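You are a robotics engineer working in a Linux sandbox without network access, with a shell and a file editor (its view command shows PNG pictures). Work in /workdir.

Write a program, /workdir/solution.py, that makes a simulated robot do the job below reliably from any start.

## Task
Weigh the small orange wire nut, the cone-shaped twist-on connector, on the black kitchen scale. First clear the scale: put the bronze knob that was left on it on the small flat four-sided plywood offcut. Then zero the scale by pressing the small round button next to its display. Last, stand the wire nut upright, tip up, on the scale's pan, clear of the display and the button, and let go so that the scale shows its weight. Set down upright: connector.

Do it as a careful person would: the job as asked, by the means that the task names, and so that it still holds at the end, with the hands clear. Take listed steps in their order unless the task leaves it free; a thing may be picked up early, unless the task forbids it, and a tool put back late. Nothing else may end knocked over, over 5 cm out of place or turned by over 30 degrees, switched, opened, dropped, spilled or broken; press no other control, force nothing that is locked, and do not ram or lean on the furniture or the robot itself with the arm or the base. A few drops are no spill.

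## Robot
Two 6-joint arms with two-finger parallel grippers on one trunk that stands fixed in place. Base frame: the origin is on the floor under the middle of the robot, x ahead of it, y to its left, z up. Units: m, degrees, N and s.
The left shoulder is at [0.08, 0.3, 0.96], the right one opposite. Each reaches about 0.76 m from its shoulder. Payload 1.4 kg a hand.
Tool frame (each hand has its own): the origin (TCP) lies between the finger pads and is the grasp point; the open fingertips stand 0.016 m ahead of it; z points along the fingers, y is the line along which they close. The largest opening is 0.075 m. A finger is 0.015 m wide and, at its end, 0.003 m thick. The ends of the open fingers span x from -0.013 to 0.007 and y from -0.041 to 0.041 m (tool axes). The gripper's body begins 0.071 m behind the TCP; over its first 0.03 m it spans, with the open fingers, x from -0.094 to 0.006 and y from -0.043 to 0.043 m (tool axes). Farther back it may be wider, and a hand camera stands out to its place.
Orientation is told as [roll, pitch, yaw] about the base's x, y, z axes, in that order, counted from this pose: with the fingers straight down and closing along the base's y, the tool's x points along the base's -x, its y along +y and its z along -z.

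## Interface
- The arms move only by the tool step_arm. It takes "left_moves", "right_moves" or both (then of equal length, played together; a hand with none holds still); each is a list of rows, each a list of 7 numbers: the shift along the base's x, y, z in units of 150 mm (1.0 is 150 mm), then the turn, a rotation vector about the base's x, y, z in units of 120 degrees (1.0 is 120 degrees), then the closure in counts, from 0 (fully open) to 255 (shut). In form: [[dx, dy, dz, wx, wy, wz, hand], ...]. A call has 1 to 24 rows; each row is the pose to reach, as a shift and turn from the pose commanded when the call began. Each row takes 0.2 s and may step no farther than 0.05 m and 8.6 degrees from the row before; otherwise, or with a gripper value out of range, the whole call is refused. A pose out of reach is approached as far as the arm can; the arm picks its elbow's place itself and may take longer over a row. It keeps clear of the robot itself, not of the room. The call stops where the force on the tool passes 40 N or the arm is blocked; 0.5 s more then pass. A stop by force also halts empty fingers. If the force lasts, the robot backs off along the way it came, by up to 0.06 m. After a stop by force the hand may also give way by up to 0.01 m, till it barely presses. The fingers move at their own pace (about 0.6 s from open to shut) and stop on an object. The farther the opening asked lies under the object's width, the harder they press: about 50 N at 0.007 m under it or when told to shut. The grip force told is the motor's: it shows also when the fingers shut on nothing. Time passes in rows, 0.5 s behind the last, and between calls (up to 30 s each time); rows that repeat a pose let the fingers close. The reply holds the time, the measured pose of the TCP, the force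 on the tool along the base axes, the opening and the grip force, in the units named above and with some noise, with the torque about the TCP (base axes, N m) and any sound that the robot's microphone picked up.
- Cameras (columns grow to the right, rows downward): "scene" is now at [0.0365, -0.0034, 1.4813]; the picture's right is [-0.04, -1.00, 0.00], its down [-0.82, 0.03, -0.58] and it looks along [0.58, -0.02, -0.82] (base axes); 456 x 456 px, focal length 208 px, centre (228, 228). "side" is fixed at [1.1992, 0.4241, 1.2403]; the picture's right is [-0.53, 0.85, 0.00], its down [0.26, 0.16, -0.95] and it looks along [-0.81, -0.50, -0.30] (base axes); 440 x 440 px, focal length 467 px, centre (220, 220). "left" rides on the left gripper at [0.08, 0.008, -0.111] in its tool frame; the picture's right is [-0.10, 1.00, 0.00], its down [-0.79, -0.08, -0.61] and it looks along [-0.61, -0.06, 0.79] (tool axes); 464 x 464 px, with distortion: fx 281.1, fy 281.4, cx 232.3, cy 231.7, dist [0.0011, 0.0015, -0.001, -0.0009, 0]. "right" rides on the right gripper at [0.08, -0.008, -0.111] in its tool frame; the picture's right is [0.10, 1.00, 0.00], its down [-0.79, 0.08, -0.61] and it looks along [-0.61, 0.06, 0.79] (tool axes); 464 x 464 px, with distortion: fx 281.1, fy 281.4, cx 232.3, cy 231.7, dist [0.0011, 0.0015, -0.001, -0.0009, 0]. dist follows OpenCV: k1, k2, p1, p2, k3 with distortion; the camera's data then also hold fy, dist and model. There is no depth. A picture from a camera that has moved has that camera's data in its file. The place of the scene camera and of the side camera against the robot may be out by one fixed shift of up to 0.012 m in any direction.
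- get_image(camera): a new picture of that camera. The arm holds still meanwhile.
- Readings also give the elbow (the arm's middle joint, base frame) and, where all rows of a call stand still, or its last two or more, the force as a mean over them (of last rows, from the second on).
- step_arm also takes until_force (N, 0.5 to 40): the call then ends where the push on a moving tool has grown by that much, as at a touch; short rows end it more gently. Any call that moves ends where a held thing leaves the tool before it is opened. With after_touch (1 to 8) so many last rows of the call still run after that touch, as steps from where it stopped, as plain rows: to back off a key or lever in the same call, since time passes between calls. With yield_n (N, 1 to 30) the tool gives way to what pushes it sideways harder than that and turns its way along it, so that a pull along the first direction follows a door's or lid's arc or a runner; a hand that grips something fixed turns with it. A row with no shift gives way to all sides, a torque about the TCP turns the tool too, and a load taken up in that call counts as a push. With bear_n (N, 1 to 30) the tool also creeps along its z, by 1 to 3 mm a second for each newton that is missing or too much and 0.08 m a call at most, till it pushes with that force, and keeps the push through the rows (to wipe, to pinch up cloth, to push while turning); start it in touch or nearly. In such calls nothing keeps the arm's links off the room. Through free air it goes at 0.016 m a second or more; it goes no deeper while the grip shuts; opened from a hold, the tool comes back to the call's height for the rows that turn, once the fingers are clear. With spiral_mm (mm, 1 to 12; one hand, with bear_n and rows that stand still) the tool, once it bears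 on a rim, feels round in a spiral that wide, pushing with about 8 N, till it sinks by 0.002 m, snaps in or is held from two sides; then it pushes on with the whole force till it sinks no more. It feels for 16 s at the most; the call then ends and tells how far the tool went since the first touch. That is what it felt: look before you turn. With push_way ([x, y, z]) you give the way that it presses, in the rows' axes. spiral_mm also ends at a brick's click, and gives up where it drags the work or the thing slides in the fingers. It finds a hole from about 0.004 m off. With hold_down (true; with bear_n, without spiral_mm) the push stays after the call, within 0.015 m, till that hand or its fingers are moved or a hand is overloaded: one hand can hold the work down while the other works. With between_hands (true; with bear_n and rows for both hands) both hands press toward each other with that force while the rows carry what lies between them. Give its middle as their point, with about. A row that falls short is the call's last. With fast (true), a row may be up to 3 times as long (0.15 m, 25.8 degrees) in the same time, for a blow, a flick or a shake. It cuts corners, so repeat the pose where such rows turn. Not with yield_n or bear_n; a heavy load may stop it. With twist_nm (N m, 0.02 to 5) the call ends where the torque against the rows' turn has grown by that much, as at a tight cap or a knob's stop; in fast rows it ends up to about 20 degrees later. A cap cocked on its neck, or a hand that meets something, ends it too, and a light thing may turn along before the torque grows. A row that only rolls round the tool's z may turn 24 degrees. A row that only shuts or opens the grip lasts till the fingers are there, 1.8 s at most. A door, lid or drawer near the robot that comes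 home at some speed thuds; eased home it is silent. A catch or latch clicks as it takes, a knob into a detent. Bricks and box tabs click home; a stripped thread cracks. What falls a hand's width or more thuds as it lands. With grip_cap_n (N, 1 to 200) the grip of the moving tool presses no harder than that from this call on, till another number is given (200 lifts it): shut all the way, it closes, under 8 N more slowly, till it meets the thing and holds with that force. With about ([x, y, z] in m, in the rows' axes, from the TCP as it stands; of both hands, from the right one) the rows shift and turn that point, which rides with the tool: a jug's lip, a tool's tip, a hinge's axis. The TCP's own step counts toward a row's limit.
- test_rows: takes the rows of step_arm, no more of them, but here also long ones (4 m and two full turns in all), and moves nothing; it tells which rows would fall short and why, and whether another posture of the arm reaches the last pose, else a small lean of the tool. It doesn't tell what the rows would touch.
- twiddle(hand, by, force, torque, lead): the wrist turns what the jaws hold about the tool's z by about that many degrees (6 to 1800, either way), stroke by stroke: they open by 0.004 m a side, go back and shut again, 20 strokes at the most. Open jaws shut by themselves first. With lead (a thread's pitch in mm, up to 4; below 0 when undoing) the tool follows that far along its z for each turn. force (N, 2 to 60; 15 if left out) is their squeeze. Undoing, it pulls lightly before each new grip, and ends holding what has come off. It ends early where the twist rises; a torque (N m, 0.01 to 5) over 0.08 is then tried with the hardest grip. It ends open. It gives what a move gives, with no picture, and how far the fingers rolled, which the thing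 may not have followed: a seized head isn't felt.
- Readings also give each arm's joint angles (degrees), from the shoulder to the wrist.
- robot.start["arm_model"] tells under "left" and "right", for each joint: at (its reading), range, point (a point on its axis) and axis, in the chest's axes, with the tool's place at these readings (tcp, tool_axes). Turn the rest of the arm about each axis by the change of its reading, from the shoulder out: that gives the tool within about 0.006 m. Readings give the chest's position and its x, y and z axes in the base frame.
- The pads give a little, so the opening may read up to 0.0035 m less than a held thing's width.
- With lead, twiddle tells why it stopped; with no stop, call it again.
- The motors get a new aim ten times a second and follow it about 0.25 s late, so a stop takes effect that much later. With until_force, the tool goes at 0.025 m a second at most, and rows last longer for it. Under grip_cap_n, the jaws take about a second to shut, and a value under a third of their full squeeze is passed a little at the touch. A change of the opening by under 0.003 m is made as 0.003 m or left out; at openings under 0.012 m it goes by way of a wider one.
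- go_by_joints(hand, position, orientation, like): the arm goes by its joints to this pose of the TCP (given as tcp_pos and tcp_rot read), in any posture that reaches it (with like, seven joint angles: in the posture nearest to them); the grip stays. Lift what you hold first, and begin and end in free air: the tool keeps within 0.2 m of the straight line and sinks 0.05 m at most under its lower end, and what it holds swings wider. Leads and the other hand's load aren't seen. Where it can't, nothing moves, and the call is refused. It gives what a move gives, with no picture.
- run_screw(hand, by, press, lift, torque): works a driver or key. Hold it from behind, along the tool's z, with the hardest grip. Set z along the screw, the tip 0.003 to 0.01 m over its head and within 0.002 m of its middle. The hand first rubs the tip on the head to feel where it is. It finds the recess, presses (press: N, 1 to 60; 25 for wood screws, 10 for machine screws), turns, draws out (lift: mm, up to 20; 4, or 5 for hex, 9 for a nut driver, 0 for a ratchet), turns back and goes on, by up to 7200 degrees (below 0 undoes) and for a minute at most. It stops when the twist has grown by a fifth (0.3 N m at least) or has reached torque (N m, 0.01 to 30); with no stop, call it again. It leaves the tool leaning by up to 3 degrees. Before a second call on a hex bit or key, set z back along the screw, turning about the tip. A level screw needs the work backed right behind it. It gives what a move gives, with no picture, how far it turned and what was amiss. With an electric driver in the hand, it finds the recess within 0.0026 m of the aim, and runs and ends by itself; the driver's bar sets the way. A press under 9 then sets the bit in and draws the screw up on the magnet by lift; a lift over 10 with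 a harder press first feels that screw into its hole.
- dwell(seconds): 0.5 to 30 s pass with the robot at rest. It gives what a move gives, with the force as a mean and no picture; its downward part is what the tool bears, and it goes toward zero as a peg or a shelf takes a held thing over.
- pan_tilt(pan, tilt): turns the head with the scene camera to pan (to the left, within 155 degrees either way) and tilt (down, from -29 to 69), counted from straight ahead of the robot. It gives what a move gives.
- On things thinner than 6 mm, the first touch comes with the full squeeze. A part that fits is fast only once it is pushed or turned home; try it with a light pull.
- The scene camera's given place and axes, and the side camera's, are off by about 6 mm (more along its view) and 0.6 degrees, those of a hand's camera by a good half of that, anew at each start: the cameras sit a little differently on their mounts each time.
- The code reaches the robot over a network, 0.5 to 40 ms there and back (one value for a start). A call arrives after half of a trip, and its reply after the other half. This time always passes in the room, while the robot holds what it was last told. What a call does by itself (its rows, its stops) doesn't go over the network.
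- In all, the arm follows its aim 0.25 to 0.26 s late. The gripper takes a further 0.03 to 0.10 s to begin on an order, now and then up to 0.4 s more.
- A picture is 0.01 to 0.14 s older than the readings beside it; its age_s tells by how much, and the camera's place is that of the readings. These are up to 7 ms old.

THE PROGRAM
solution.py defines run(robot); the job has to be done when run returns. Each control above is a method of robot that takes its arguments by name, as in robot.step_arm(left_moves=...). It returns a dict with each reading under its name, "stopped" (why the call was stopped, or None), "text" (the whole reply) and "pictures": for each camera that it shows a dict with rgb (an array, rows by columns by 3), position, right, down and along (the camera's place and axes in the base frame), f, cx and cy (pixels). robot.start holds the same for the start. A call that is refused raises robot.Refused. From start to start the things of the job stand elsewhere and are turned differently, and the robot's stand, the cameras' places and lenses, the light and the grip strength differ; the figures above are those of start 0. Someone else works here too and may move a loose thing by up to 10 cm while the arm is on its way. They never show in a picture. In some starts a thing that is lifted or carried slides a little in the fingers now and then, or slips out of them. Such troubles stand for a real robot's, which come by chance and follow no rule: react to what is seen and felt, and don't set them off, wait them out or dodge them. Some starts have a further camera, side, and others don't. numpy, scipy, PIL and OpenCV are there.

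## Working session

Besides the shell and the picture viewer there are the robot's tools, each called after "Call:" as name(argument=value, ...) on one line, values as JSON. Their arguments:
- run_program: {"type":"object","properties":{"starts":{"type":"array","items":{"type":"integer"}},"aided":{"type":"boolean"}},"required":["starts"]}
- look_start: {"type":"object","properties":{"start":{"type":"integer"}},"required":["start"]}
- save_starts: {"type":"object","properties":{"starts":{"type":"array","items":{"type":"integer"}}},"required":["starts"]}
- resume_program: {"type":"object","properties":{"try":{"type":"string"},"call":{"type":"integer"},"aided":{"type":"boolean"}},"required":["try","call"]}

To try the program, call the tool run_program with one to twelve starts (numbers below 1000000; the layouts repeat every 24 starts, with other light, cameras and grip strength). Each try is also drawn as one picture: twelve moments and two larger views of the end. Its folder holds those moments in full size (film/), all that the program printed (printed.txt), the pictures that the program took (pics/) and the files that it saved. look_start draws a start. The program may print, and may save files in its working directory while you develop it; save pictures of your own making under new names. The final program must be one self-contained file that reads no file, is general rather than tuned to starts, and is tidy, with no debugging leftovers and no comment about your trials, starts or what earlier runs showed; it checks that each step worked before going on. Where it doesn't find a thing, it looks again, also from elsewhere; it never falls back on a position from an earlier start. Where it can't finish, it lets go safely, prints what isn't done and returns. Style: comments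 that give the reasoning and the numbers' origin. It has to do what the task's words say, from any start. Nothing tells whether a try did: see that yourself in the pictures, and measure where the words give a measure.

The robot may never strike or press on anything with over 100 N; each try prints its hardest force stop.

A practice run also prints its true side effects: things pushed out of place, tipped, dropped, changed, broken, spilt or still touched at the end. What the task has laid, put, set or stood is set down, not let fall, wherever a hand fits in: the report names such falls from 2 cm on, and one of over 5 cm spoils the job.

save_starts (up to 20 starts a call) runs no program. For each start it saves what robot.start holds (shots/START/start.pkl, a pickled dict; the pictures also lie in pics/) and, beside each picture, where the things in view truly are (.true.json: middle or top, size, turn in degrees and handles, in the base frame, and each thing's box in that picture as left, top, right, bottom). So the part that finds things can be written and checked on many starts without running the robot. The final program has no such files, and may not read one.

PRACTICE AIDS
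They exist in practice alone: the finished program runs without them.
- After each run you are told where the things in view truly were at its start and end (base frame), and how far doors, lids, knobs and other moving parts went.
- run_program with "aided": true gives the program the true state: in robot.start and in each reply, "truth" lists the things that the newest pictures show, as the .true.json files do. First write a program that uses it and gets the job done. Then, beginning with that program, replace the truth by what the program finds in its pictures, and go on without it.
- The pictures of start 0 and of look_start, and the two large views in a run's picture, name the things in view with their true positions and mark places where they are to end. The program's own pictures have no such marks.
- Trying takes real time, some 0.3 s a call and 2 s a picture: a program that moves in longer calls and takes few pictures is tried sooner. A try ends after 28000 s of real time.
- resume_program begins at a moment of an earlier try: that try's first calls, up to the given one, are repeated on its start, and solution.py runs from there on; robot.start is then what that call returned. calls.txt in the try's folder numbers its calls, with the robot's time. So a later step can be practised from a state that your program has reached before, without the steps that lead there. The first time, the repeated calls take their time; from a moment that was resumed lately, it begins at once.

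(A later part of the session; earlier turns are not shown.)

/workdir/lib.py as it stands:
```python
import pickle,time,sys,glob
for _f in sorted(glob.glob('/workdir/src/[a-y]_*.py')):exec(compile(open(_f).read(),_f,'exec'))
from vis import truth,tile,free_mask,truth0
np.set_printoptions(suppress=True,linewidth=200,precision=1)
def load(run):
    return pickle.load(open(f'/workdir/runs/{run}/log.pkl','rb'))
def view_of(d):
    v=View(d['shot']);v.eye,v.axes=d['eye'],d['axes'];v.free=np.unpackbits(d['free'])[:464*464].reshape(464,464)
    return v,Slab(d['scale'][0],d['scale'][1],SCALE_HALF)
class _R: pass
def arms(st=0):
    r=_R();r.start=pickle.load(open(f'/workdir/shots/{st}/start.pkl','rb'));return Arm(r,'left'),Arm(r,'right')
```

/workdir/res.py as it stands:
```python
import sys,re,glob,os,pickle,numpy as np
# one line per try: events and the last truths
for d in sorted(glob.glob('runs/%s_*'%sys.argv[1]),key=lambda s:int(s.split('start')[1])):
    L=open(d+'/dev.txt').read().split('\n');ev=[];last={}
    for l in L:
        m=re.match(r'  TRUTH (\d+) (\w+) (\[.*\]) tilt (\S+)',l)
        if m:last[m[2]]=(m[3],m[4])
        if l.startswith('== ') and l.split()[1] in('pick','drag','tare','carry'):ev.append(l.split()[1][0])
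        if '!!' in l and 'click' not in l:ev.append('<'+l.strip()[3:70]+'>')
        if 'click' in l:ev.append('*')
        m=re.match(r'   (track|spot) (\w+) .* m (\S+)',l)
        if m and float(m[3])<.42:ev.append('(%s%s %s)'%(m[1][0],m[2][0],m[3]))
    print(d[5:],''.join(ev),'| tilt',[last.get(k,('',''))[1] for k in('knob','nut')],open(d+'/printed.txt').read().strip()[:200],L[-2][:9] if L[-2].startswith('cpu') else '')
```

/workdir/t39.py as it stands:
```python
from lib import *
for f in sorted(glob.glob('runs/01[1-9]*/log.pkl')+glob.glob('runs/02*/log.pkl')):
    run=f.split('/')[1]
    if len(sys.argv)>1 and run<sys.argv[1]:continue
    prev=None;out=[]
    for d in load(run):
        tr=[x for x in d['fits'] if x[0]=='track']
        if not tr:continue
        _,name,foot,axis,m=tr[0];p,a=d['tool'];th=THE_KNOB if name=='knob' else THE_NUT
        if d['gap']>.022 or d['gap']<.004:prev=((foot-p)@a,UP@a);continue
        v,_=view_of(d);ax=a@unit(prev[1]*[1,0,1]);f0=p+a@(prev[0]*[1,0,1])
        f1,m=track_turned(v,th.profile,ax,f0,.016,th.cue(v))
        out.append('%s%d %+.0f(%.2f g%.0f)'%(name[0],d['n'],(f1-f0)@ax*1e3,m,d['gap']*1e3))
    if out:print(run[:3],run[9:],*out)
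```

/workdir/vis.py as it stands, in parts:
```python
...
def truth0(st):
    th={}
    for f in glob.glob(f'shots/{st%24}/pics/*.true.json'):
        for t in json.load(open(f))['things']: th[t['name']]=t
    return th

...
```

Call:
run_program(starts=[58,59,61,62,63,64,66,67,68,69])

```text
start 58: the program ran to its end; ended at 145 s after 89 calls; force stops 0; side effects: none; picture: runs/020_start58/film.png
truly, at the start (base frame, m): bronze cabinet knob middle [0.631, 0.012, 0.911], turned -54.0 degrees; plywood offcut middle [0.694, -0.235, 0.889], turned -95.0 degrees; kitchen scale tare button middle [0.564, -0.055, 0.899], slid to -0.0 (shut 0.0, open 0.002); wire connector middle [0.643, 0.171, 0.892], turned -42.0 degrees; kitchen scale pan top [0.668, 0.0, 0.898], turned -90.0 degrees; shelf support clip middle [0.66, 0.26, 0.886], turned 90.0 degrees; kitchen scale middle [0.65, 0.0, 0.889], turned -90.0 degrees; cedar shim middle [0.71, -0.58, 0.883], turned 88.0 degrees; cedar shim middle [0.76, -0.58, 0.883], turned 93.0 degrees
truly, at the end (base frame, m): bronze cabinet knob middle [0.691, -0.235, 0.911], turned -76.0 degrees; plywood offcut middle [0.694, -0.235, 0.889], turned -94.0 degrees; kitchen scale tare button middle [0.564, -0.055, 0.899], slid to -0.0 (shut 0.0, open 0.002); wire connector middle [0.638, 0.014, 0.91], turned -83.0 degrees; kitchen scale pan top [0.668, 0.0, 0.898], turned -90.0 degrees; shelf support clip middle [0.66, 0.26, 0.886], turned 90.0 degrees; cedar shim middle [0.71, -0.58, 0.883], turned 88.0 degrees; cedar shim middle [0.76, -0.58, 0.883], turned 93.0 degrees; vise crank handle middle [0.401, -0.88, 0.959], turned to 0.0 degrees (shut 0.0, open 2880.0); vise sliding jaw middle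 [0.517, -0.88, 0.96], slid to 0.0 (shut 0.0, open 0.048); flat marking pencil middle [0.77, 0.632, 0.883], turned 98.0 degrees
truly, parts that move: kitchen scale tare button slides from 0 (shut) to 2 (open) mm: -0 at the start, -0 to 1.3 on the way, -0 at the end; vise crank handle turns from 0 (shut) to 2880 (open) degrees: 0 at the start, 0 to 0 on the way, 0 at the end; vise sliding jaw slides from 0 (shut) to 48 (open) mm: 0 at the start, 0 to 0 on the way, 0 at the end; first hinge screw slides from 0 (shut) to 14 (open) mm: 0 at the start, 0 to 0 on the way, 0 at the end; second hinge screw slides from 0 (shut) to 14 (open) mm: 0 at the start, 0 to 0 on the way, 0 at the end; third hinge screw slides from 0 (shut) to 14 (open) mm: 0 at the start, 0 to 0 on the way, 0 at the end; fourth hinge screw slides from 0 (shut) to 14 (open) mm: 14 at the start, 14 to 14 on the way, 14 at the end
Trying to stand the wire nut on the pan: the wire nut is no longer where it was seen.

start 59: the program ran to its end; ended at 219 s after 119 calls; force stops 0; side effects: none; picture: runs/020_start59/film.png
truly, at the start (base frame, m): bronze cabinet knob middle [0.682, 0.068, 0.911], turned -20.0 degrees; plywood offcut middle [0.644, -0.237, 0.889], turned -53.0 degrees; kitchen scale tare button middle [0.564, -0.055, 0.899], slid to -0.0 (shut 0.0, open 0.002); wire connector middle [0.648, 0.13, 0.892], turned 77.0 degrees; kitchen scale pan top [0.668, 0.0, 0.898], turned -90.0 degrees; shelf support clip middle [0.66, 0.26, 0.886], turned 90.0 degrees; kitchen scale middle [0.65, 0.0, 0.889], turned -90.0 degrees; cedar shim middle [0.71, -0.58, 0.883], turned 88.0 degrees; cedar shim middle [0.76, -0.58, 0.883], turned 93.0 degrees
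truly, at the end (base frame, m): bronze cabinet knob middle [0.64, -0.239, 0.911], turned -43.0 degrees; plywood offcut middle [0.644, -0.237, 0.889], turned -53.0 degrees; kitchen scale tare button middle [0.564, -0.055, 0.899], slid to -0.0 (shut 0.0, open 0.002); wire connector middle [0.634, 0.016, 0.91], turned 67.0 degrees; kitchen scale pan top [0.668, 0.0, 0.898], turned -90.0 degrees; cedar shim middle [0.71, -0.58, 0.883], turned 88.0 degrees; shelf support clip middle [0.66, 0.26, 0.886], turned 90.0 degrees; cedar shim middle [0.76, -0.58, 0.883], turned 93.0 degrees; flat marking pencil middle [0.77, 0.632, 0.883], turned 98.0 degrees; vise crank handle middle [0.401, -0.88, 0.959], turned to 0.0 degrees (shut 0.0, open 2880.0)
truly, parts that move: kitchen scale tare button slides from 0 (shut) to 2 (open) mm: -0 at the start, -0 to 2 on the way, -0 at the end; vise crank handle turns from 0 (shut) to 2880 (open) degrees: 0 at the start, 0 to 0 on the way, 0 at the end; vise sliding jaw slides from 0 (shut) to 48 (open) mm: 0 at the start, 0 to 0 on the way, 0 at the end; first hinge screw slides from 0 (shut) to 14 (open) mm: 0 at the start, 0 to 0 on the way, 0 at the end; second hinge screw slides from 0 (shut) to 14 (open) mm: 0 at the start, 0 to 0 on the way, 0 at the end; third hinge screw slides from 0 (shut) to 14 (open) mm: 0 at the start, 0 to 0 on the way, 0 at the end

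start 61: the program ran to its end; ended at 126 s after 84 calls; force stops 0; side effects: none; picture: runs/020_start61/film.png
truly, at the start (base frame, m): bronze cabinet knob middle [0.678, -0.037, 0.911], turned -140.0 degrees; plywood offcut middle [0.682, -0.168, 0.889], turned -113.0 degrees; kitchen scale tare button middle [0.564, -0.055, 0.899], slid to -0.0 (shut 0.0, open 0.002); wire connector middle [0.645, 0.222, 0.892], turned -173.0 degrees; kitchen scale pan top [0.668, 0.0, 0.898], turned -90.0 degrees; shelf support clip middle [0.66, 0.26, 0.886], turned 90.0 degrees; kitchen scale middle [0.65, 0.0, 0.889], turned -90.0 degrees; cedar shim middle [0.71, -0.58, 0.883], turned 88.0 degrees; cedar shim middle [0.76, -0.58, 0.883], turned 93.0 degrees
truly, at the end (base frame, m): bronze cabinet knob middle [0.681, -0.165, 0.911], turned -150.0 degrees; plywood offcut middle [0.682, -0.168, 0.889], turned -113.0 degrees; kitchen scale tare button middle [0.564, -0.055, 0.899], slid to -0.0 (shut 0.0, open 0.002); wire connector middle [0.651, 0.013, 0.91], turned 168.0 degrees; kitchen scale pan top [0.668, 0.0, 0.898], turned -90.0 degrees; cedar shim middle [0.71, -0.58, 0.883], turned 88.0 degrees; shelf support clip middle [0.66, 0.26, 0.886], turned 90.0 degrees; cedar shim middle [0.76, -0.58, 0.883], turned 93.0 degrees; flat marking pencil middle [0.77, 0.632, 0.883], turned 98.0 degrees; vise sliding jaw middle [0.517, -0.88, 0.96], slid to 0.0 (shut 0.0, open 0.048)
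truly, parts that move: kitchen scale tare button slides from 0 (shut) to 2 (open) mm: -0 at the start, -0 to 1.2 on the way, -0 at the end; vise sliding jaw slides from 0 (shut) to 48 (open) mm: 0 at the start, 0 to 0 on the way, 0 at the end; first hinge screw slides from 0 (shut) to 14 (open) mm: 0 at the start, 0 to 0 on the way, 0 at the end; second hinge screw slides from 0 (shut) to 14 (open) mm: 0 at the start, 0 to 0 on the way, 0 at the end; third hinge screw slides from 0 (shut) to 14 (open) mm: 0 at the start, 0 to 0 on the way, 0 at the end; fourth hinge screw slides from 0 (shut) to 14 (open) mm: 14 at the start, 14 to 14 on the way, 14 at the end

start 62: the program ran to its end; ended at 126 s after 76 calls; force stops 0; side effects: none; picture: runs/020_start62/film.png
truly, at the start (base frame, m): bronze cabinet knob middle [0.656, -0.038, 0.911], turned -155.0 degrees; plywood offcut middle [0.571, -0.35, 0.889], turned -160.0 degrees; kitchen scale tare button middle [0.564, -0.105, 0.899], slid to -0.0 (shut 0.0, open 0.002); wire connector middle [0.722, 0.247, 0.892], turned 108.0 degrees; kitchen scale pan top [0.668, -0.05, 0.898], turned -90.0 degrees; shelf support clip middle [0.66, 0.21, 0.886], turned 90.0 degrees; kitchen scale middle [0.65, -0.05, 0.889], turned -90.0 degrees; third hinge screw middle [0.83, 0.306, 0.912], slid to 0.0 (shut 0.0, open 0.014); fourth hinge screw middle [0.83, 0.354, 0.898], slid to 0.014 (shut 0.0, open 0.014); cedar shim middle [0.71, -0.63, 0.883], turned 88.0 degrees
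truly, at the end (base frame, m): bronze cabinet knob middle [0.571, -0.346, 0.911], turned 177.0 degrees; plywood offcut middle [0.571, -0.35, 0.889], turned -160.0 degrees; kitchen scale tare button middle [0.564, -0.105, 0.899], slid to -0.0 (shut 0.0, open 0.002); wire connector middle [0.636, -0.035, 0.91], turned 82.0 degrees; kitchen scale pan top [0.668, -0.05, 0.898], turned -90.0 degrees; cedar shim middle [0.71, -0.63, 0.883], turned 88.0 degrees; shelf support clip middle [0.66, 0.21, 0.886], turned 90.0 degrees; flat marking pencil middle [0.77, 0.582, 0.883], turned 98.0 degrees; cedar shim middle [0.76, -0.63, 0.883], turned 93.0 degrees; marking awl middle [0.824, 0.56, 0.894], turned 94.0 degrees; fourth hinge screw middle [0.83, 0.354, 0.898], slid to 0.014 (shut 0.0, open 0.014); third hinge screw middle [0.83, 0.306, 0.912], slid to 0.0 (shut 0.0, open 0.014)
truly, parts that move: kitchen scale tare button slides from 0 (shut) to 2 (open) mm: -0 at the start, -0 to 2 on the way, -0 at the end; third hinge screw slides from 0 (shut) to 14 (open) mm: 0 at the start, 0 to 0 on the way, 0 at the end; fourth hinge screw slides from 0 (shut) to 14 (open) mm: 14 at the start, 14 to 14 on the way, 14 at the end; first hinge screw slides from 0 (shut) to 14 (open) mm: 0 at the start, 0 to 0 on the way, 0 at the end; second hinge screw slides from 0 (shut) to 14 (open) mm: 0 at the start, 0 to 0 on the way, 0 at the end; first dowel slides from 0 (shut) to 16 (open) mm: 0 at the start, 0 to 0 on the way, 0 at the end

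start 63: the program ran to its end; ended at 135 s after 87 calls; force stops 0; side effects: none; picture: runs/020_start63/film.png
truly, at the start (base frame, m): bronze cabinet knob middle [0.66, 0.024, 0.911], turned -100.0 degrees; plywood offcut middle [0.577, -0.161, 0.889], turned 127.0 degrees; kitchen scale tare button middle [0.564, -0.005, 0.899], slid to -0.0 (shut 0.0, open 0.002); wire connector middle [0.655, 0.23, 0.892], turned 27.0 degrees; kitchen scale pan top [0.668, 0.05, 0.898], turned -90.0 degrees; shelf support clip middle [0.66, 0.31, 0.886], turned 90.0 degrees; kitchen scale middle [0.65, 0.05, 0.889], turned -90.0 degrees; cedar shim middle [0.71, -0.53, 0.883], turned 88.0 degrees; cedar shim middle [0.76, -0.53, 0.883], turned 93.0 degrees
truly, at the end (base frame, m): bronze cabinet knob middle [0.581, -0.159, 0.911], turned -113.0 degrees; plywood offcut middle [0.577, -0.161, 0.889], turned 128.0 degrees; kitchen scale tare button middle [0.564, -0.005, 0.899], slid to -0.0 (shut 0.0, open 0.002); wire connector middle [0.653, 0.048, 0.91], turned 11.0 degrees; kitchen scale pan top [0.668, 0.05, 0.898], turned -90.0 degrees; shelf support clip middle [0.66, 0.31, 0.886], turned 90.0 degrees; cedar shim middle [0.71, -0.53, 0.883], turned 88.0 degrees; cedar shim middle [0.76, -0.53, 0.883], turned 93.0 degrees; vise sliding jaw middle [0.517, -0.83, 0.96], slid to 0.0 (shut 0.0, open 0.048); flat marking pencil middle [0.77, 0.682, 0.883], turned 98.0 degrees
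truly, parts that move: kitchen scale tare button slides from 0 (shut) to 2 (open) mm: -0 at the start, -0 to 2 on the way, -0 at the end; vise crank handle turns from 0 (shut) to 2880 (open) degrees: 0 at the start, 0 to 0 on the way, 0 at the end; vise sliding jaw slides from 0 (shut) to 48 (open) mm: 0 at the start, 0 to 0 on the way, 0 at the end; first hinge screw slides from 0 (shut) to 14 (open) mm: 0 at the start, 0 to 0 on the way, 0 at the end; second hinge screw slides from 0 (shut) to 14 (open) mm: 0 at the start, 0 to 0 on the way, 0 at the end; third hinge screw slides from 0 (shut) to 14 (open) mm: 0 at the start, 0 to 0 on the way, 0 at the end; fourth hinge screw slides from 0 (shut) to 14 (open) mm: 14 at the start, 14 to 14 on the way, 14 at the end

start 64: the program ran to its end; ended at 130 s after 89 calls; force stops 0; side effects: none; picture: runs/020_start64/film.png
truly, at the start (base frame, m): bronze cabinet knob middle [0.619, -0.096, 0.911], turned 165.0 degrees; plywood offcut middle [0.68, -0.265, 0.889], turned 49.0 degrees; kitchen scale tare button middle [0.564, -0.155, 0.899], slid to -0.0 (shut 0.0, open 0.002); wire connector middle [0.699, 0.097, 0.892], turned 158.0 degrees; kitchen scale pan top [0.668, -0.1, 0.898], turned -90.0 degrees; shelf support clip middle [0.66, 0.16, 0.886], turned 90.0 degrees; kitchen scale middle [0.65, -0.1, 0.889], turned -90.0 degrees; flat marking pencil middle [0.77, 0.532, 0.883], turned 98.0 degrees; third hinge screw middle [0.83, 0.256, 0.912], slid to 0.0 (shut 0.0, open 0.014)
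truly, at the end (base frame, m): bronze cabinet knob middle [0.681, -0.266, 0.911], turned 149.0 degrees; plywood offcut middle [0.68, -0.265, 0.889], turned 49.0 degrees; kitchen scale tare button middle [0.564, -0.155, 0.899], slid to -0.0 (shut 0.0, open 0.002); wire connector middle [0.622, -0.072, 0.91], turned 142.0 degrees; kitchen scale pan top [0.668, -0.1, 0.898], turned -90.0 degrees; cedar shim middle [0.71, -0.68, 0.883], turned 88.0 degrees; flat marking pencil middle [0.77, 0.532, 0.883], turned 98.0 degrees; cedar shim middle [0.76, -0.68, 0.883], turned 93.0 degrees; shelf support clip middle [0.66, 0.16, 0.886], turned 90.0 degrees; marking awl middle [0.824, 0.51, 0.894], turned 94.0 degrees
truly, parts that move: kitchen scale tare button slides from 0 (shut) to 2 (open) mm: -0 at the start, -0 to 2 on the way, -0 at the end; third hinge screw slides from 0 (shut) to 14 (open) mm: 0 at the start, 0 to 0 on the way, 0 at the end; first hinge screw slides from 0 (shut) to 14 (open) mm: 0 at the start, 0 to 0 on the way, 0 at the end; second hinge screw slides from 0 (shut) to 14 (open) mm: 0 at the start, 0 to 0 on the way, 0 at the end; fourth hinge screw slides from 0 (shut) to 14 (open) mm: 14 at the start, 14 to 14 on the way, 14 at the end

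start 66: the program ran to its end; ended at 130 s after 78 calls; force stops 0; side effects: none; picture: runs/020_start66/film.png
truly, at the start (base frame, m): bronze cabinet knob middle [0.673, -0.008, 0.911], turned 77.0 degrees; plywood offcut middle [0.545, -0.218, 0.889], turned -109.0 degrees; kitchen scale tare button middle [0.564, -0.105, 0.899], slid to -0.0 (shut 0.0, open 0.002); wire connector middle [0.586, 0.095, 0.892], turned -139.0 degrees; kitchen scale pan top [0.668, -0.05, 0.898], turned -90.0 degrees; shelf support clip middle [0.66, 0.21, 0.886], turned 90.0 degrees; kitchen scale middle [0.65, -0.05, 0.889], turned -90.0 degrees; cedar shim middle [0.71, -0.63, 0.883], turned 88.0 degrees
truly, at the end (base frame, m): bronze cabinet knob middle [0.546, -0.217, 0.911], turned 60.0 degrees; plywood offcut middle [0.545, -0.218, 0.889], turned -109.0 degrees; kitchen scale tare button middle [0.564, -0.105, 0.899], slid to -0.0 (shut 0.0, open 0.002); wire connector middle [0.636, -0.021, 0.91], turned -147.0 degrees; kitchen scale pan top [0.668, -0.05, 0.898], turned -90.0 degrees; cedar shim middle [0.71, -0.63, 0.883], turned 88.0 degrees; shelf support clip middle [0.66, 0.21, 0.886], turned 90.0 degrees; flat marking pencil middle [0.77, 0.582, 0.883], turned 98.0 degrees; cedar shim middle [0.76, -0.63, 0.883], turned 93.0 degrees; marking awl middle [0.824, 0.56, 0.894], turned 94.0 degrees
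truly, parts that move: kitchen scale tare button slides from 0 (shut) to 2 (open) mm: -0 at the start, -0 to 2 on the way, -0 at the end; first hinge screw slides from 0 (shut) to 14 (open) mm: 0 at the start, 0 to 0 on the way, 0 at the end; second hinge screw slides from 0 (shut) to 14 (open) mm: 0 at the start, 0 to 0 on the way, 0 at the end; third hinge screw slides from 0 (shut) to 14 (open) mm: 0 at the start, 0 to 0 on the way, 0 at the end

start 67: the program ran to its end; ended at 134 s after 84 calls; force stops 0; side effects: none; picture: runs/020_start67/film.png
truly, at the start (base frame, m): bronze cabinet knob middle [0.623, 0.007, 0.911], turned -15.0 degrees; plywood offcut middle [0.543, -0.188, 0.889], turned -82.0 degrees; kitchen scale tare button middle [0.564, -0.005, 0.899], slid to -0.0 (shut 0.0, open 0.002); wire connector middle [0.58, 0.301, 0.892], turned -66.0 degrees; kitchen scale pan top [0.668, 0.05, 0.898], turned -90.0 degrees; shelf support clip middle [0.66, 0.31, 0.886], turned 90.0 degrees; kitchen scale middle [0.65, 0.05, 0.889], turned -90.0 degrees; cedar shim middle [0.71, -0.53, 0.883], turned 88.0 degrees; cedar shim middle [0.76, -0.53, 0.883], turned 93.0 degrees
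truly, at the end (base frame, m): bronze cabinet knob middle [0.543, -0.189, 0.911], turned -31.0 degrees; plywood offcut middle [0.543, -0.188, 0.889], turned -82.0 degrees; kitchen scale tare button middle [0.564, -0.005, 0.899], slid to -0.0 (shut 0.0, open 0.002); wire connector middle [0.649, 0.064, 0.91], turned -88.0 degrees; kitchen scale pan top [0.668, 0.05, 0.898], turned -90.0 degrees; shelf support clip middle [0.66, 0.31, 0.886], turned 90.0 degrees; cedar shim middle [0.71, -0.53, 0.883], turned 88.0 degrees; cedar shim middle [0.76, -0.53, 0.883], turned 93.0 degrees; vise sliding jaw middle [0.517, -0.83, 0.96], slid to 0.0 (shut 0.0, open 0.048)
truly, parts that move: kitchen scale tare button slides from 0 (shut) to 2 (open) mm: -0 at the start, -0 to 1.5 on the way, -0 at the end; vise sliding jaw slides from 0 (shut) to 48 (open) mm: 0 at the start, 0 to 0 on the way, 0 at the end; first hinge screw slides from 0 (shut) to 14 (open) mm: 0 at the start, 0 to 0 on the way, 0 at the end; second hinge screw slides from 0 (shut) to 14 (open) mm: 0 at the start, 0 to 0 on the way, 0 at the end; third hinge screw slides from 0 (shut) to 14 (open) mm: 0 at the start, 0 to 0 on the way, 0 at the end

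start 68: the program ran to its end; ended at 151 s after 89 calls; force stops 0; side effects: none; picture: runs/020_start68/film.png
truly, at the start (base frame, m): bronze cabinet knob middle [0.615, 0.091, 0.911], turned -45.0 degrees; plywood offcut middle [0.668, -0.202, 0.889], turned -23.0 degrees; kitchen scale tare button middle [0.564, -0.005, 0.899], slid to -0.0 (shut 0.0, open 0.002); wire connector middle [0.569, 0.209, 0.892], turned 178.0 degrees; kitchen scale pan top [0.668, 0.05, 0.898], turned -90.0 degrees; kitchen scale middle [0.65, 0.05, 0.889], turned -90.0 degrees; cedar shim middle [0.71, -0.53, 0.883], turned 88.0 degrees; cedar shim middle [0.76, -0.53, 0.883], turned 93.0 degrees
truly, at the end (base frame, m): bronze cabinet knob middle [0.665, -0.204, 0.911], turned -71.0 degrees; plywood offcut middle [0.668, -0.202, 0.889], turned -23.0 degrees; kitchen scale tare button middle [0.564, -0.005, 0.899], slid to -0.0 (shut 0.0, open 0.002); wire connector middle [0.653, 0.049, 0.91], turned 165.0 degrees; kitchen scale pan top [0.668, 0.05, 0.898], turned -90.0 degrees; cedar shim middle [0.71, -0.53, 0.883], turned 88.0 degrees; cedar shim middle [0.76, -0.53, 0.883], turned 93.0 degrees; vise sliding jaw middle [0.517, -0.83, 0.96], slid to 0.0 (shut 0.0, open 0.048); flat marking pencil middle [0.77, 0.682, 0.883], turned 98.0 degrees
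truly, parts that move: kitchen scale tare button slides from 0 (shut) to 2 (open) mm: -0 at the start, -0 to 0.2 on the way, -0 at the end; vise sliding jaw slides from 0 (shut) to 48 (open) mm: 0 at the start, 0 to 0 on the way, 0 at the end; first hinge screw slides from 0 (shut) to 14 (open) mm: 0 at the start, 0 to 0 on the way, 0 at the end; second hinge screw slides from 0 (shut) to 14 (open) mm: 0 at the start, 0 to 0 on the way, 0 at the end; third hinge screw slides from 0 (shut) to 14 (open) mm: 0 at the start, 0 to 0 on the way, 0 at the end
Trying to put the knob on the offcut: the knob is no longer where it was seen.

start 69: the program ran to its end; ended at 171 s after 102 calls; force stops 0; side effects: none; picture: runs/020_start69/film.png
truly, at the start (base frame, m): bronze cabinet knob middle [0.665, 0.064, 0.911], turned 134.0 degrees; plywood offcut middle [0.676, -0.165, 0.889], turned 136.0 degrees; kitchen scale tare button middle [0.564, -0.005, 0.899], slid to -0.0 (shut 0.0, open 0.002); wire connector middle [0.625, 0.325, 0.892], turned 30.0 degrees; kitchen scale pan top [0.668, 0.05, 0.898], turned -90.0 degrees; shelf support clip middle [0.66, 0.31, 0.886], turned 90.0 degrees; kitchen scale middle [0.65, 0.05, 0.889], turned -90.0 degrees; cedar shim middle [0.71, -0.53, 0.883], turned 88.0 degrees; cedar shim middle [0.76, -0.53, 0.883], turned 93.0 degrees; second hinge screw middle [0.83, 0.214, 0.912], slid to 0.0 (shut 0.0, open 0.014); third hinge screw middle [0.83, 0.406, 0.912], slid to 0.0 (shut 0.0, open 0.014)
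truly, at the end (base frame, m): bronze cabinet knob middle [0.675, -0.165, 0.911], turned 115.0 degrees; plywood offcut middle [0.676, -0.165, 0.889], turned 136.0 degrees; kitchen scale tare button middle [0.564, -0.005, 0.899], slid to -0.0 (shut 0.0, open 0.002); wire connector middle [0.652, 0.064, 0.91], turned 6.0 degrees; kitchen scale pan top [0.668, 0.05, 0.898], turned -90.0 degrees; shelf support clip middle [0.66, 0.31, 0.886], turned 90.0 degrees; cedar shim middle [0.71, -0.53, 0.883], turned 88.0 degrees; vise crank handle middle [0.401, -0.83, 0.959], turned to 0.0 degrees (shut 0.0, open 2880.0); cedar shim middle [0.76, -0.53, 0.883], turned 93.0 degrees; vise sliding jaw middle [0.517, -0.83, 0.96], slid to 0.0 (shut 0.0, open 0.048); flat marking pencil middle [0.77, 0.682, 0.883], turned 98.0 degrees; third hinge screw middle [0.83, 0.406, 0.912], slid to 0.0 (shut 0.0, open 0.014); fourth hinge screw middle [0.83, 0.454, 0.898], slid to 0.014 (shut 0.0, open 0.014)
truly, parts that move: kitchen scale tare button slides from 0 (shut) to 2 (open) mm: -0 at the start, -0 to 0.8 on the way, -0 at the end; second hinge screw slides from 0 (shut) to 14 (open) mm: 0 at the start, 0 to 0 on the way, 0 at the end; third hinge screw slides from 0 (shut) to 14 (open) mm: 0 at the start, 0 to 0 on the way, 0 at the end; fourth hinge screw slides from 0 (shut) to 14 (open) mm: 14 at the start, 14 to 14 on the way, 14 at the end; vise crank handle turns from 0 (shut) to 2880 (open) degrees: 0 at the start, 0 to 0 on the way, 0 at the end; vise sliding jaw slides from 0 (shut) to 48 (open) mm: 0 at the start, 0 to 0 on the way, 0 at the end; first hinge screw slides from 0 (shut) to 14 (open) mm: 0 at the start, 0 to 0 on the way, 0 at the end
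```

```bash
cd /workdir && python res.py 020 | cut -c1-150; python t39.py 020; python - <<'E'
from lib import *
t=truth0(0)
for k in t:
    if 'scale' in k:print(k,{a:b for a,b in t[k].items() if a not in('name','box')})
E
grep -h "spot\|offcut " runs/019*/dev.txt runs/020*/dev.txt | awk '{for(i=1;i<=NF;i++)if($i=="m")print $1,($1=="spot"?$2:""),$(i+1)}' | sort | awk '{k=$1 $2; if(NF==2)k=$1; c[k]++; if(c[k]<=8)s[k]=s[k]" "$NF} END{for(k in s)print k,c[k],s[k]}'
```

```text
020_start58 pct*p(tn 0.03)pc | tilt ['', ''] Trying to stand the wire nut on the pan: the wire nut is no longer where it was seen. cpu 17.63
020_start59 pddct*pc(sn 0.40) | tilt ['', '']  cpu 20.59
020_start61 pct*pc | tilt ['', '']  cpu 14.37
020_start62 pct*pc | tilt ['', '']  cpu 12.29
020_start63 pct*pc | tilt ['', '']  cpu 15.85
020_start64 pct*pc | tilt ['', '']  cpu 15.22
020_start66 pct*pc | tilt ['', '']  cpu 14.79
020_start67 pct*pc | tilt ['', '']  cpu 14.71
020_start68 p(tk 0.29)pct*pc | tilt ['', ''] Trying to put the knob on the offcut: the knob is no longer where it was seen. cpu 21.50
020_start69 pdct*pc | tilt ['', '']  cpu 17.88
020 58 k24 +0(0.53 g16) k27 +0(0.57 g16) n79 +0(0.50 g11) n81 -0(0.44 g11)
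020 59 k71 -1(0.59 g17) k73 -1(0.55 g16) n109 -0(0.52 g10) n111 -1(0.53 g10)
020 61 k29 +1(0.57 g17) k32 +1(0.58 g17) n73 -0(0.73 g11) n75 -0(0.71 g11)
020 62 k24 +1(0.52 g16) k28 +2(0.61 g16) n65 +3(0.54 g11) n68 +3(0.63 g11)
020 63 k35 +1(0.58 g17) k37 +1(0.59 g17) n75 +1(0.68 g11) n77 +1(0.67 g11)
020 64 k27 +0(0.53 g16) k30 +0(0.47 g16) n75 +3(0.75 g10) n78 +3(0.61 g10)
020 66 k29 +3(0.45 g16) k32 +3(0.53 g16) n66 -2(0.57 g10) n68 -2(0.57 g10)
020 67 k29 -0(0.73 g16) k31 -0(0.59 g16) n71 +0(0.52 g10) n74 +0(0.62 g10)
020 68 k39 -2(0.62 g16) k43 -1(0.57 g16) n78 +0(0.76 g10) n80 -0(0.76 g10)
020 69 k48 +1(0.57 g16) k51 +0(0.60 g16) n91 +1(0.78 g10) n94 +1(0.74 g10)
kitchen scale tare button {'centre': [0.564, -0.055, 0.899], 'handles': [[0.564, -0.055, 0.901]], 'moves': 'slides', 'axis': [0.0, 0.0, -1.0], 'now': -0.0, 'shut_open': [0.0, 0.002]}
kitchen scale pan {'top': [0.668, 0.0, 0.898], 'size': [0.146, 0.14], 'yaw': -90.0}
kitchen scale {'centre': [0.65, 0.0, 0.889], 'size': [0.17, 0.22, 0.018], 'yaw': -90.0, 'tilt': 0, 'foot_top_z': [0.88, 0.898]}
spotnut 45  0.40 0.43 0.46 0.46 0.47 0.49 0.49 0.49
spotknob 50  0.42 0.46 0.48 0.53 0.53 0.54 0.57 0.57
offcut 64  0.59 0.59 0.59 0.61 0.63 0.65 0.65 0.65
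```

```bash
cd /workdir && cat build.sh && wc -l src/*.py && cat src/a_base.py src/b_vision.py
```

```text
#!/bin/sh
# usage: build.sh [extra files]; always appends the dev logger
cd /workdir && cat src/[a-y]_*.py "$@" dev.py > solution.py && python -m py_compile solution.py
   93 src/a_base.py
  205 src/b_vision.py
  180 src/c_find.py
  230 src/d_arm.py
  379 src/e_job.py
 1087 total
"""Weigh the wire nut: knob from the scale onto the offcut, tare, nut upright onto the pan.

The arms' readings are off by up to 6 degrees and 25 mm, so the scale serves as the landmark.
The head camera gives the rough layout. Each hand picture is then matched to the scale's
outline, which tells where that hand truly is, and to the outline of the thing to be handled.
Lengths are in metres and angles in degrees, unless a name or comment says otherwise.
"""
from itertools import cycle, product

import cv2
import numpy as np
from scipy import ndimage
from scipy.spatial.transform import Rotation

MM = 0.001
UP = np.array([0.0, 0.0, 1.0])

# Sizes of the things, as measured in close pictures.
SCALE_HALF = np.array([110, 85]) * MM       # the scale's x runs from the display to the far end
SCALE_HEIGHT = 18 * MM
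SCALE_CORNER, SCALE_PLATE = 18 * MM, 5.5 * MM
DISPLAY_AT, DISPLAY_HALF = np.array([-86.5, -0.5, 0]) * MM, np.array([12.3, 31]) * MM
BUTTON_AT, BUTTON_RADIUS = np.array([-86, -55, 3]) * MM, 9 * MM
PAN_AT, PAN_HALF = np.array([18, 0, 0]) * MM, np.array([70, 73]) * MM
OFFCUT_CORNERS = np.array([(50, -35, 0), (46, 25, 0), (-50, 39, 0), (-50, -30, 0)]) * MM    # from its pencil cross
OFFCUT_HALF, OFFCUT_HEIGHT = np.array([49, 32.5]) * MM, 18 * MM     # the rectangle that comes nearest
# Knob and nut are turned shapes: (height, radius) from the foot upward.
KNOB = np.array([(2, 16), (8, 15.2), (13, 5.8), (23, 5), (27, 8.8)]) * MM   # a chamfer hides its lowest 2 mm
NUT = np.array([(0, 8), (25, 4)]) * MM
# Only a first guess at a workbench's height; the scale's size in the picture settles it.
BENCH_GUESS = 0.88


class Failure(Exception):
    """A step that could not be done."""


def unit(v):
    return v / (np.linalg.norm(v, axis=-1, keepdims=True) + 1e-12)


def turn(vector):
    """Matrix of a rotation vector given in radians."""
    return cv2.Rodrigues(np.asarray(vector, float))[0]


def turn_between(a, b):
    """Rotation vector (radians, base axes) that takes the axes a to the axes b."""
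    return Rotation.from_matrix(b @ a.T).as_rotvec()


def about_z(degrees):
    return turn(np.radians(degrees) * UP)


def grid(half_x, half_y, step):
    """Level points that fill a rectangle around the origin."""
    xs, ys = (np.linspace(-h, h, 2 * int(h / step) + 1) for h in (half_x, half_y))
    return np.array([(x, y, 0.0) for x in xs for y in ys])


class Slab:
    """A flat box on the bench, known by the middle of its top face and its yaw."""

    def __init__(self, top, yaw, half):
        self.top, self.yaw, self.half = np.array(top, float), float(yaw), half
        self.axes = about_z(yaw)

    def both_ways(self):
        return self, Slab(self.top, self.yaw + 180, self.half)

    def to_world(self, points):
        return self.top + points @ self.axes.T

    def to_local(self, points):
        return (points - self.top) @ self.axes

    def outside(self, points):
        """How far points lie outside the edge, seen from above; negative inside."""
        over = np.abs(self.to_local(points)[..., :2]) - self.half
        return np.linalg.norm(np.maximum(over, 0), axis=-1) + np.minimum(over.max(-1), 0)

    def hides(self, points, eye):
        """Which points lie behind the slab's top face, seen from the eye."""
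        share = (self.top[2] - points[:, 2:]) / (eye[2] - points[:, 2:])
        return (share[:, 0] > 0.01) & (self.outside(points + share * (eye - points)) < 0)

    def distance(self, points):
        """How far points lie from the slab itself; negative inside."""
        beside, above = self.outside(points), points[..., 2] - self.top[2]
        return np.hypot(np.maximum(beside, 0), np.maximum(above, 0)) + np.minimum(np.maximum(beside, above), 0)


# ---------------------------------------------------------------- pictures and outlines

class View:
    """One picture with its camera, and the cue images that outlines are matched to."""

    def __init__(self, shot):
        self.eye = np.array(shot["position"], float)
        self.axes = Rotation.from_matrix(np.array([shot["right"], shot["down"], shot["along"]]).T).as_matrix()
        self.focal = np.array([shot["f"], shot.get("fy", shot["f"])])
        self.centre = np.array([shot["cx"], shot["cy"]]) - 0.5    # pixel middles are whole numbers
        self.dist = np.array(shot.get("dist", np.zeros(5)), float)
        self.rgb = cv2.GaussianBlur(np.asarray(shot["rgb"], np.float32), (0, 0), 0.7)
        self.free = np.zeros(self.rgb.shape[:2], np.uint8)        # 1 where the own hand hides nothing
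        self.free[3:-3, 3:-3] = 1

    def project(self, points):
        local = (points - self.eye) @ self.axes
        flat = np.clip(local[..., :2] / np.maximum(local[..., 2:], MM), -3, 3)
        x, y = flat[..., 0], flat[..., 1]
        r2 = x * x + y * y
        k1, k2, p1, p2, _ = self.dist
        bent = flat * (1 + k1 * r2 + k2 * r2 * r2)[..., None] + np.stack(
            [2 * p1 * x * y + p2 * (r2 + 2 * x * x), p1 * (r2 + 2 * y * y) + 2 * p2 * x * y], -1)
        return bent * self.focal + self.centre

    def rays(self, pixels):
        """Directions through pixels, in the camera's own axes."""
        matrix = np.array([[self.focal[0], 0, self.centre[0]], [0, self.focal[1], self.centre[1]], [0, 0, 1]])
        flat = cv2.undistortPoints(np.array(pixels, float).reshape(-1, 1, 2), matrix, self.dist)[:, 0]
        return np.c_[flat, np.ones(len(flat))]

    def shows(self, pixels):
        index = np.clip(np.round(pixels), 0, np.array(self.free.shape[::-1]) - 1).astype(int)
        return self.free[index[..., 1], index[..., 0]] > 0


def sample(image, pixels):
    """Bilinear values of an image at an array of pixel positions."""
    flat = np.asarray(pixels, np.float32).reshape(-1, 2)
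    padded = np.resize(flat, (-(-len(flat) // 512), 512, 2))       # remap wants a picture-shaped map
    values = cv2.remap(image, padded, None, cv2.INTER_LINEAR, borderMode=cv2.BORDER_REPLICATE)
    return values.reshape(-1, *image.shape[2:])[:len(flat)].reshape(pixels.shape[:-1] + image.shape[2:])


class Outline:
    """Points on the edges of a thing, each with the edge's direction and the way out of the thing."""

    def __init__(self, points, along, outward):
        self.points, self.along, self.outward = points, along, outward

    def __add__(self, other):
        return Outline(*(np.r_[a, b] for a, b in zip(vars(self).values(), vars(other).values())))

    def __getitem__(self, which):
        return Outline(*(a[which] for a in vars(self).values()))

    def placed(self, origin, axes):
        return Outline(origin + self.points @ axes.T, self.along @ axes.T, self.outward @ axes.T)

    def normals(self, project):
        """Unit normals of the edges in the picture, pointing out of the thing."""
        here = project(self.points)
        normal = unit((project(self.points + 0.1 * MM * self.along) - here)[:, ::-1] * [1, -1])
        out = project(self.points + 0.1 * MM * self.outward) - here
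        return normal * np.where((normal * out).sum(1) < 0, -1, 1)[:, None]


def four_sided(corners, step, radius=0.0):
    """Level outline through four corners (counter-clockwise), grown by a radius that rounds them."""
    points, outward = [], []
    for start, end in zip(corners, np.roll(corners, -1, axis=0)):
        normal, count = np.cross(unit(end - start), UP), round(np.linalg.norm(end - start) / step)
        for share in (np.arange(count) + 0.5) / count:
            outward.append(normal)
            points.append(start + share * (end - start) + radius * normal)
        for angle in (np.arange(4) + 0.5) * 90 / 4 if radius else ():
            outward.append(about_z(angle) @ normal)
            points.append(end + radius * outward[-1])
    return Outline(np.array(points), np.cross(UP, outward), np.array(outward))


def rectangle(half, step, radius=0.0):
    return four_sided(np.array([(1, -1, 0), (1, 1, 0), (-1, 1, 0), (-1, -1, 0)]) * np.r_[half - radius, 0], step, radius)


def scale_outlines(scale, eye):
    """The plate's rim and the display's frame, both with "outward" leading from dark to light.

    On the near sides the black ends at the plate's lower edge, but only from above: a flat view
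    shows the dark base under it. Very near points are left out, too; the rim's bevel tells there.
    """
    rim = rectangle(SCALE_HALF, 6 * MM, SCALE_CORNER).placed(scale.top, scale.axes)
    beyond, height = ((eye - rim.points) * rim.outward).sum(1), eye[2] - scale.top[2]
    rim.points[beyond > 0, 2] -= SCALE_PLATE
    frame = rectangle(DISPLAY_HALF, 4 * MM).placed(scale.to_world(DISPLAY_AT), scale.axes)
    frame.outward *= -1
    return rim[(height > 0.7 * beyond) & (np.linalg.norm(rim.points - eye, axis=1) > 0.08)], frame


def offcut_outline(offcut, eye):
    """The top face's edges, and the foot of the sides that face the camera."""
    top = four_sided(OFFCUT_CORNERS, 5 * MM).placed(offcut.top, offcut.axes)
    facing = (unit(eye - top.points) * top.outward).sum(1) > 0.1
    return top + top[facing].placed(-OFFCUT_HEIGHT * UP, np.eye(3))


def turned_outline(profile, foot, axis, eye):
    """Visible rings and flanks of a turned shape whose foot is at the origin, seen as if it were at foot."""
    toward = unit(eye - foot - axis * profile[-1, 0] / 2)
    rise = toward @ axis
    front = unit(toward - rise * axis)
    side, level = np.cross(axis, front), np.sqrt(max(1 - rise ** 2, 1e-9))
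    parts = []

    def spoke(angle):
        return np.cos(angle) * front + np.sin(angle) * side

    for height, radius in profile[[0, 1, -1] if len(profile) > 2 else [0, 1]]:
        for angle in np.linspace(0, 2 * np.pi, int(1.5 * radius / MM) + 8, endpoint=False):
            away = spoke(angle) + axis * (-1 if height == profile[0, 0] else 1)
            parts.append((height * axis + radius * spoke(angle), spoke(angle + np.pi / 2), away))
    for (z0, r0), (z1, r1) in zip(profile, profile[1:]):
        grazing = (r1 - r0) * rise / ((z1 - z0) * level)    # cosine of the angle where sight touches the band
        count = round(np.hypot(z1 - z0, r1 - r0) / (1.5 * MM))
        for angle in np.arccos(grazing) * np.array([1, -1]) if abs(grazing) < 1 else ():
            low, high = z0 * axis + r0 * spoke(angle), z1 * axis + r1 * spoke(angle)
            parts += [(low + (high - low) * (i + 0.5) / count, unit(high - low), spoke(angle)) for i in range(count)]
    outline = Outline(*map(np.array, zip(*parts)))
    # A point is hidden where its line of sight runs through the shape.
    sight = outline.points[:, None] + np.arange(1, 32)[:, None] * MM * toward
    height = sight @ axis
    radius = np.linalg.norm(sight - height[..., None] * axis, axis=-1)
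    inside = radius < np.interp(height, *profile.T, left=-1, right=-1) - 0.3 * MM
    return outline[~inside.any(1)]


def contrast(cue, pixels, apart):
    """The cue's change across pixels. A plain cue is known to rise outward; of colours, any change counts."""
    change = sample(cue, pixels + apart) - sample(cue, pixels - apart)
    return change if cue.ndim == 2 else np.linalg.norm(change, axis=-1)


def edge_strength(cue, pixels, normals):
    """The rise along each normal, and how much like an edge (0 to 1) that is.

    A cue is scaled so that a rise of 1 over two pixels is just clear of the grain.
    """
    rise, drift = np.maximum(contrast(cue, pixels, normals), 0), contrast(cue, pixels, normals[..., ::-1] * [1, -1])
    return rise, np.maximum(rise ** 2 - drift ** 2, 0) / (rise ** 2 + drift ** 2 + 1)


def shifted(points, pivot, x):
    """Where points seem to be, if the camera is shifted by x[:3] and turned by x[3:] about the pivot."""
    return pivot + (points - pivot - x[:3]) @ turn(x[3:])


def snap(view, parts, pivot, spread, widths, x=np.zeros(6)):
    """Fit the shift and turn x that lays outlines on the picture's edges.

    parts is a list of (outline, cue), and x has a Gaussian prior around zero with the covariance
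    spread. Each outline point is drawn to the edges within the next of the widths (pixels), so
    the fit tightens step by step. Returns x, its covariance, the share of visible points that
    ended on an edge, and the number of visible points.
    """
    prior = np.linalg.inv(spread)

    def project(points, change=0.0):
        return view.project(shifted(points, pivot, x + change))

    for width in widths:
        offsets = np.linspace(-2.5, 2.5, 21) * width
        information, pull, found, seen = prior.copy(), -prior @ x, 0.0, 0
        for outline, cue in parts:
            outline = outline[view.shows(project(outline.points))]
            if not len(outline.points):
                continue
            pixels, normals = project(outline.points), outline.normals(project)
            rise, likeness = edge_strength(cue, pixels[:, None] + offsets[:, None] * normals[:, None], normals[:, None])
            weight = likeness * rise ** 2 * np.exp(-0.5 * (offsets / width) ** 2) + 1e-9
            gap = weight @ offsets / weight.sum(1)
            trust = (weight * likeness).sum(1) / weight.sum(1) / (1 + (gap / width) ** 2) ** 2
            slope = np.array([((project(outline.points, change) - pixels) * normals).sum(1)
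                              for change in np.eye(6) * 1e-5]).T / 1e-5
            # Neighbouring points err together, so each counts as good to 1.5 pixels at best.
            weighted = slope.T * trust / max(1.5, width) ** 2
            information += weighted @ slope
            pull += weighted @ gap
            found, seen = found + trust.sum(), seen + len(trust)
        x = x + np.linalg.solve(information, pull)
    return x, np.linalg.inv(information), found / max(seen, 1), seen


def search(view, parts, pivot, spread):
    """For when the nearest edges may be the wrong ones: the best x, begun from many drawn from the spread."""
    tries = np.random.default_rng(0).multivariate_normal(np.zeros(6), spread, 3000)
    score = np.zeros(len(tries))
    for outline, cue in parts:
        outline, cue = outline[::2], cv2.GaussianBlur(cue, (0, 0), 3)
        pixels = view.project(np.array([shifted(outline.points, pivot, x) for x in tries]))
        score += (np.clip(contrast(cue, pixels, 7 * outline.normals(view.project)), -4, 4) * view.shows(pixels)).sum(1)
    fits = [snap(view, parts, pivot, spread, (10, 8, 6, 5, 4, 3, 2, 2, 1.5)[skip:], start)
            for start in [np.zeros(6), *tries[np.argsort(-score)[:8]]] for skip in (0, 4)]
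    return max(fits, key=lambda fit: fit[2] * fit[3])[0]
```

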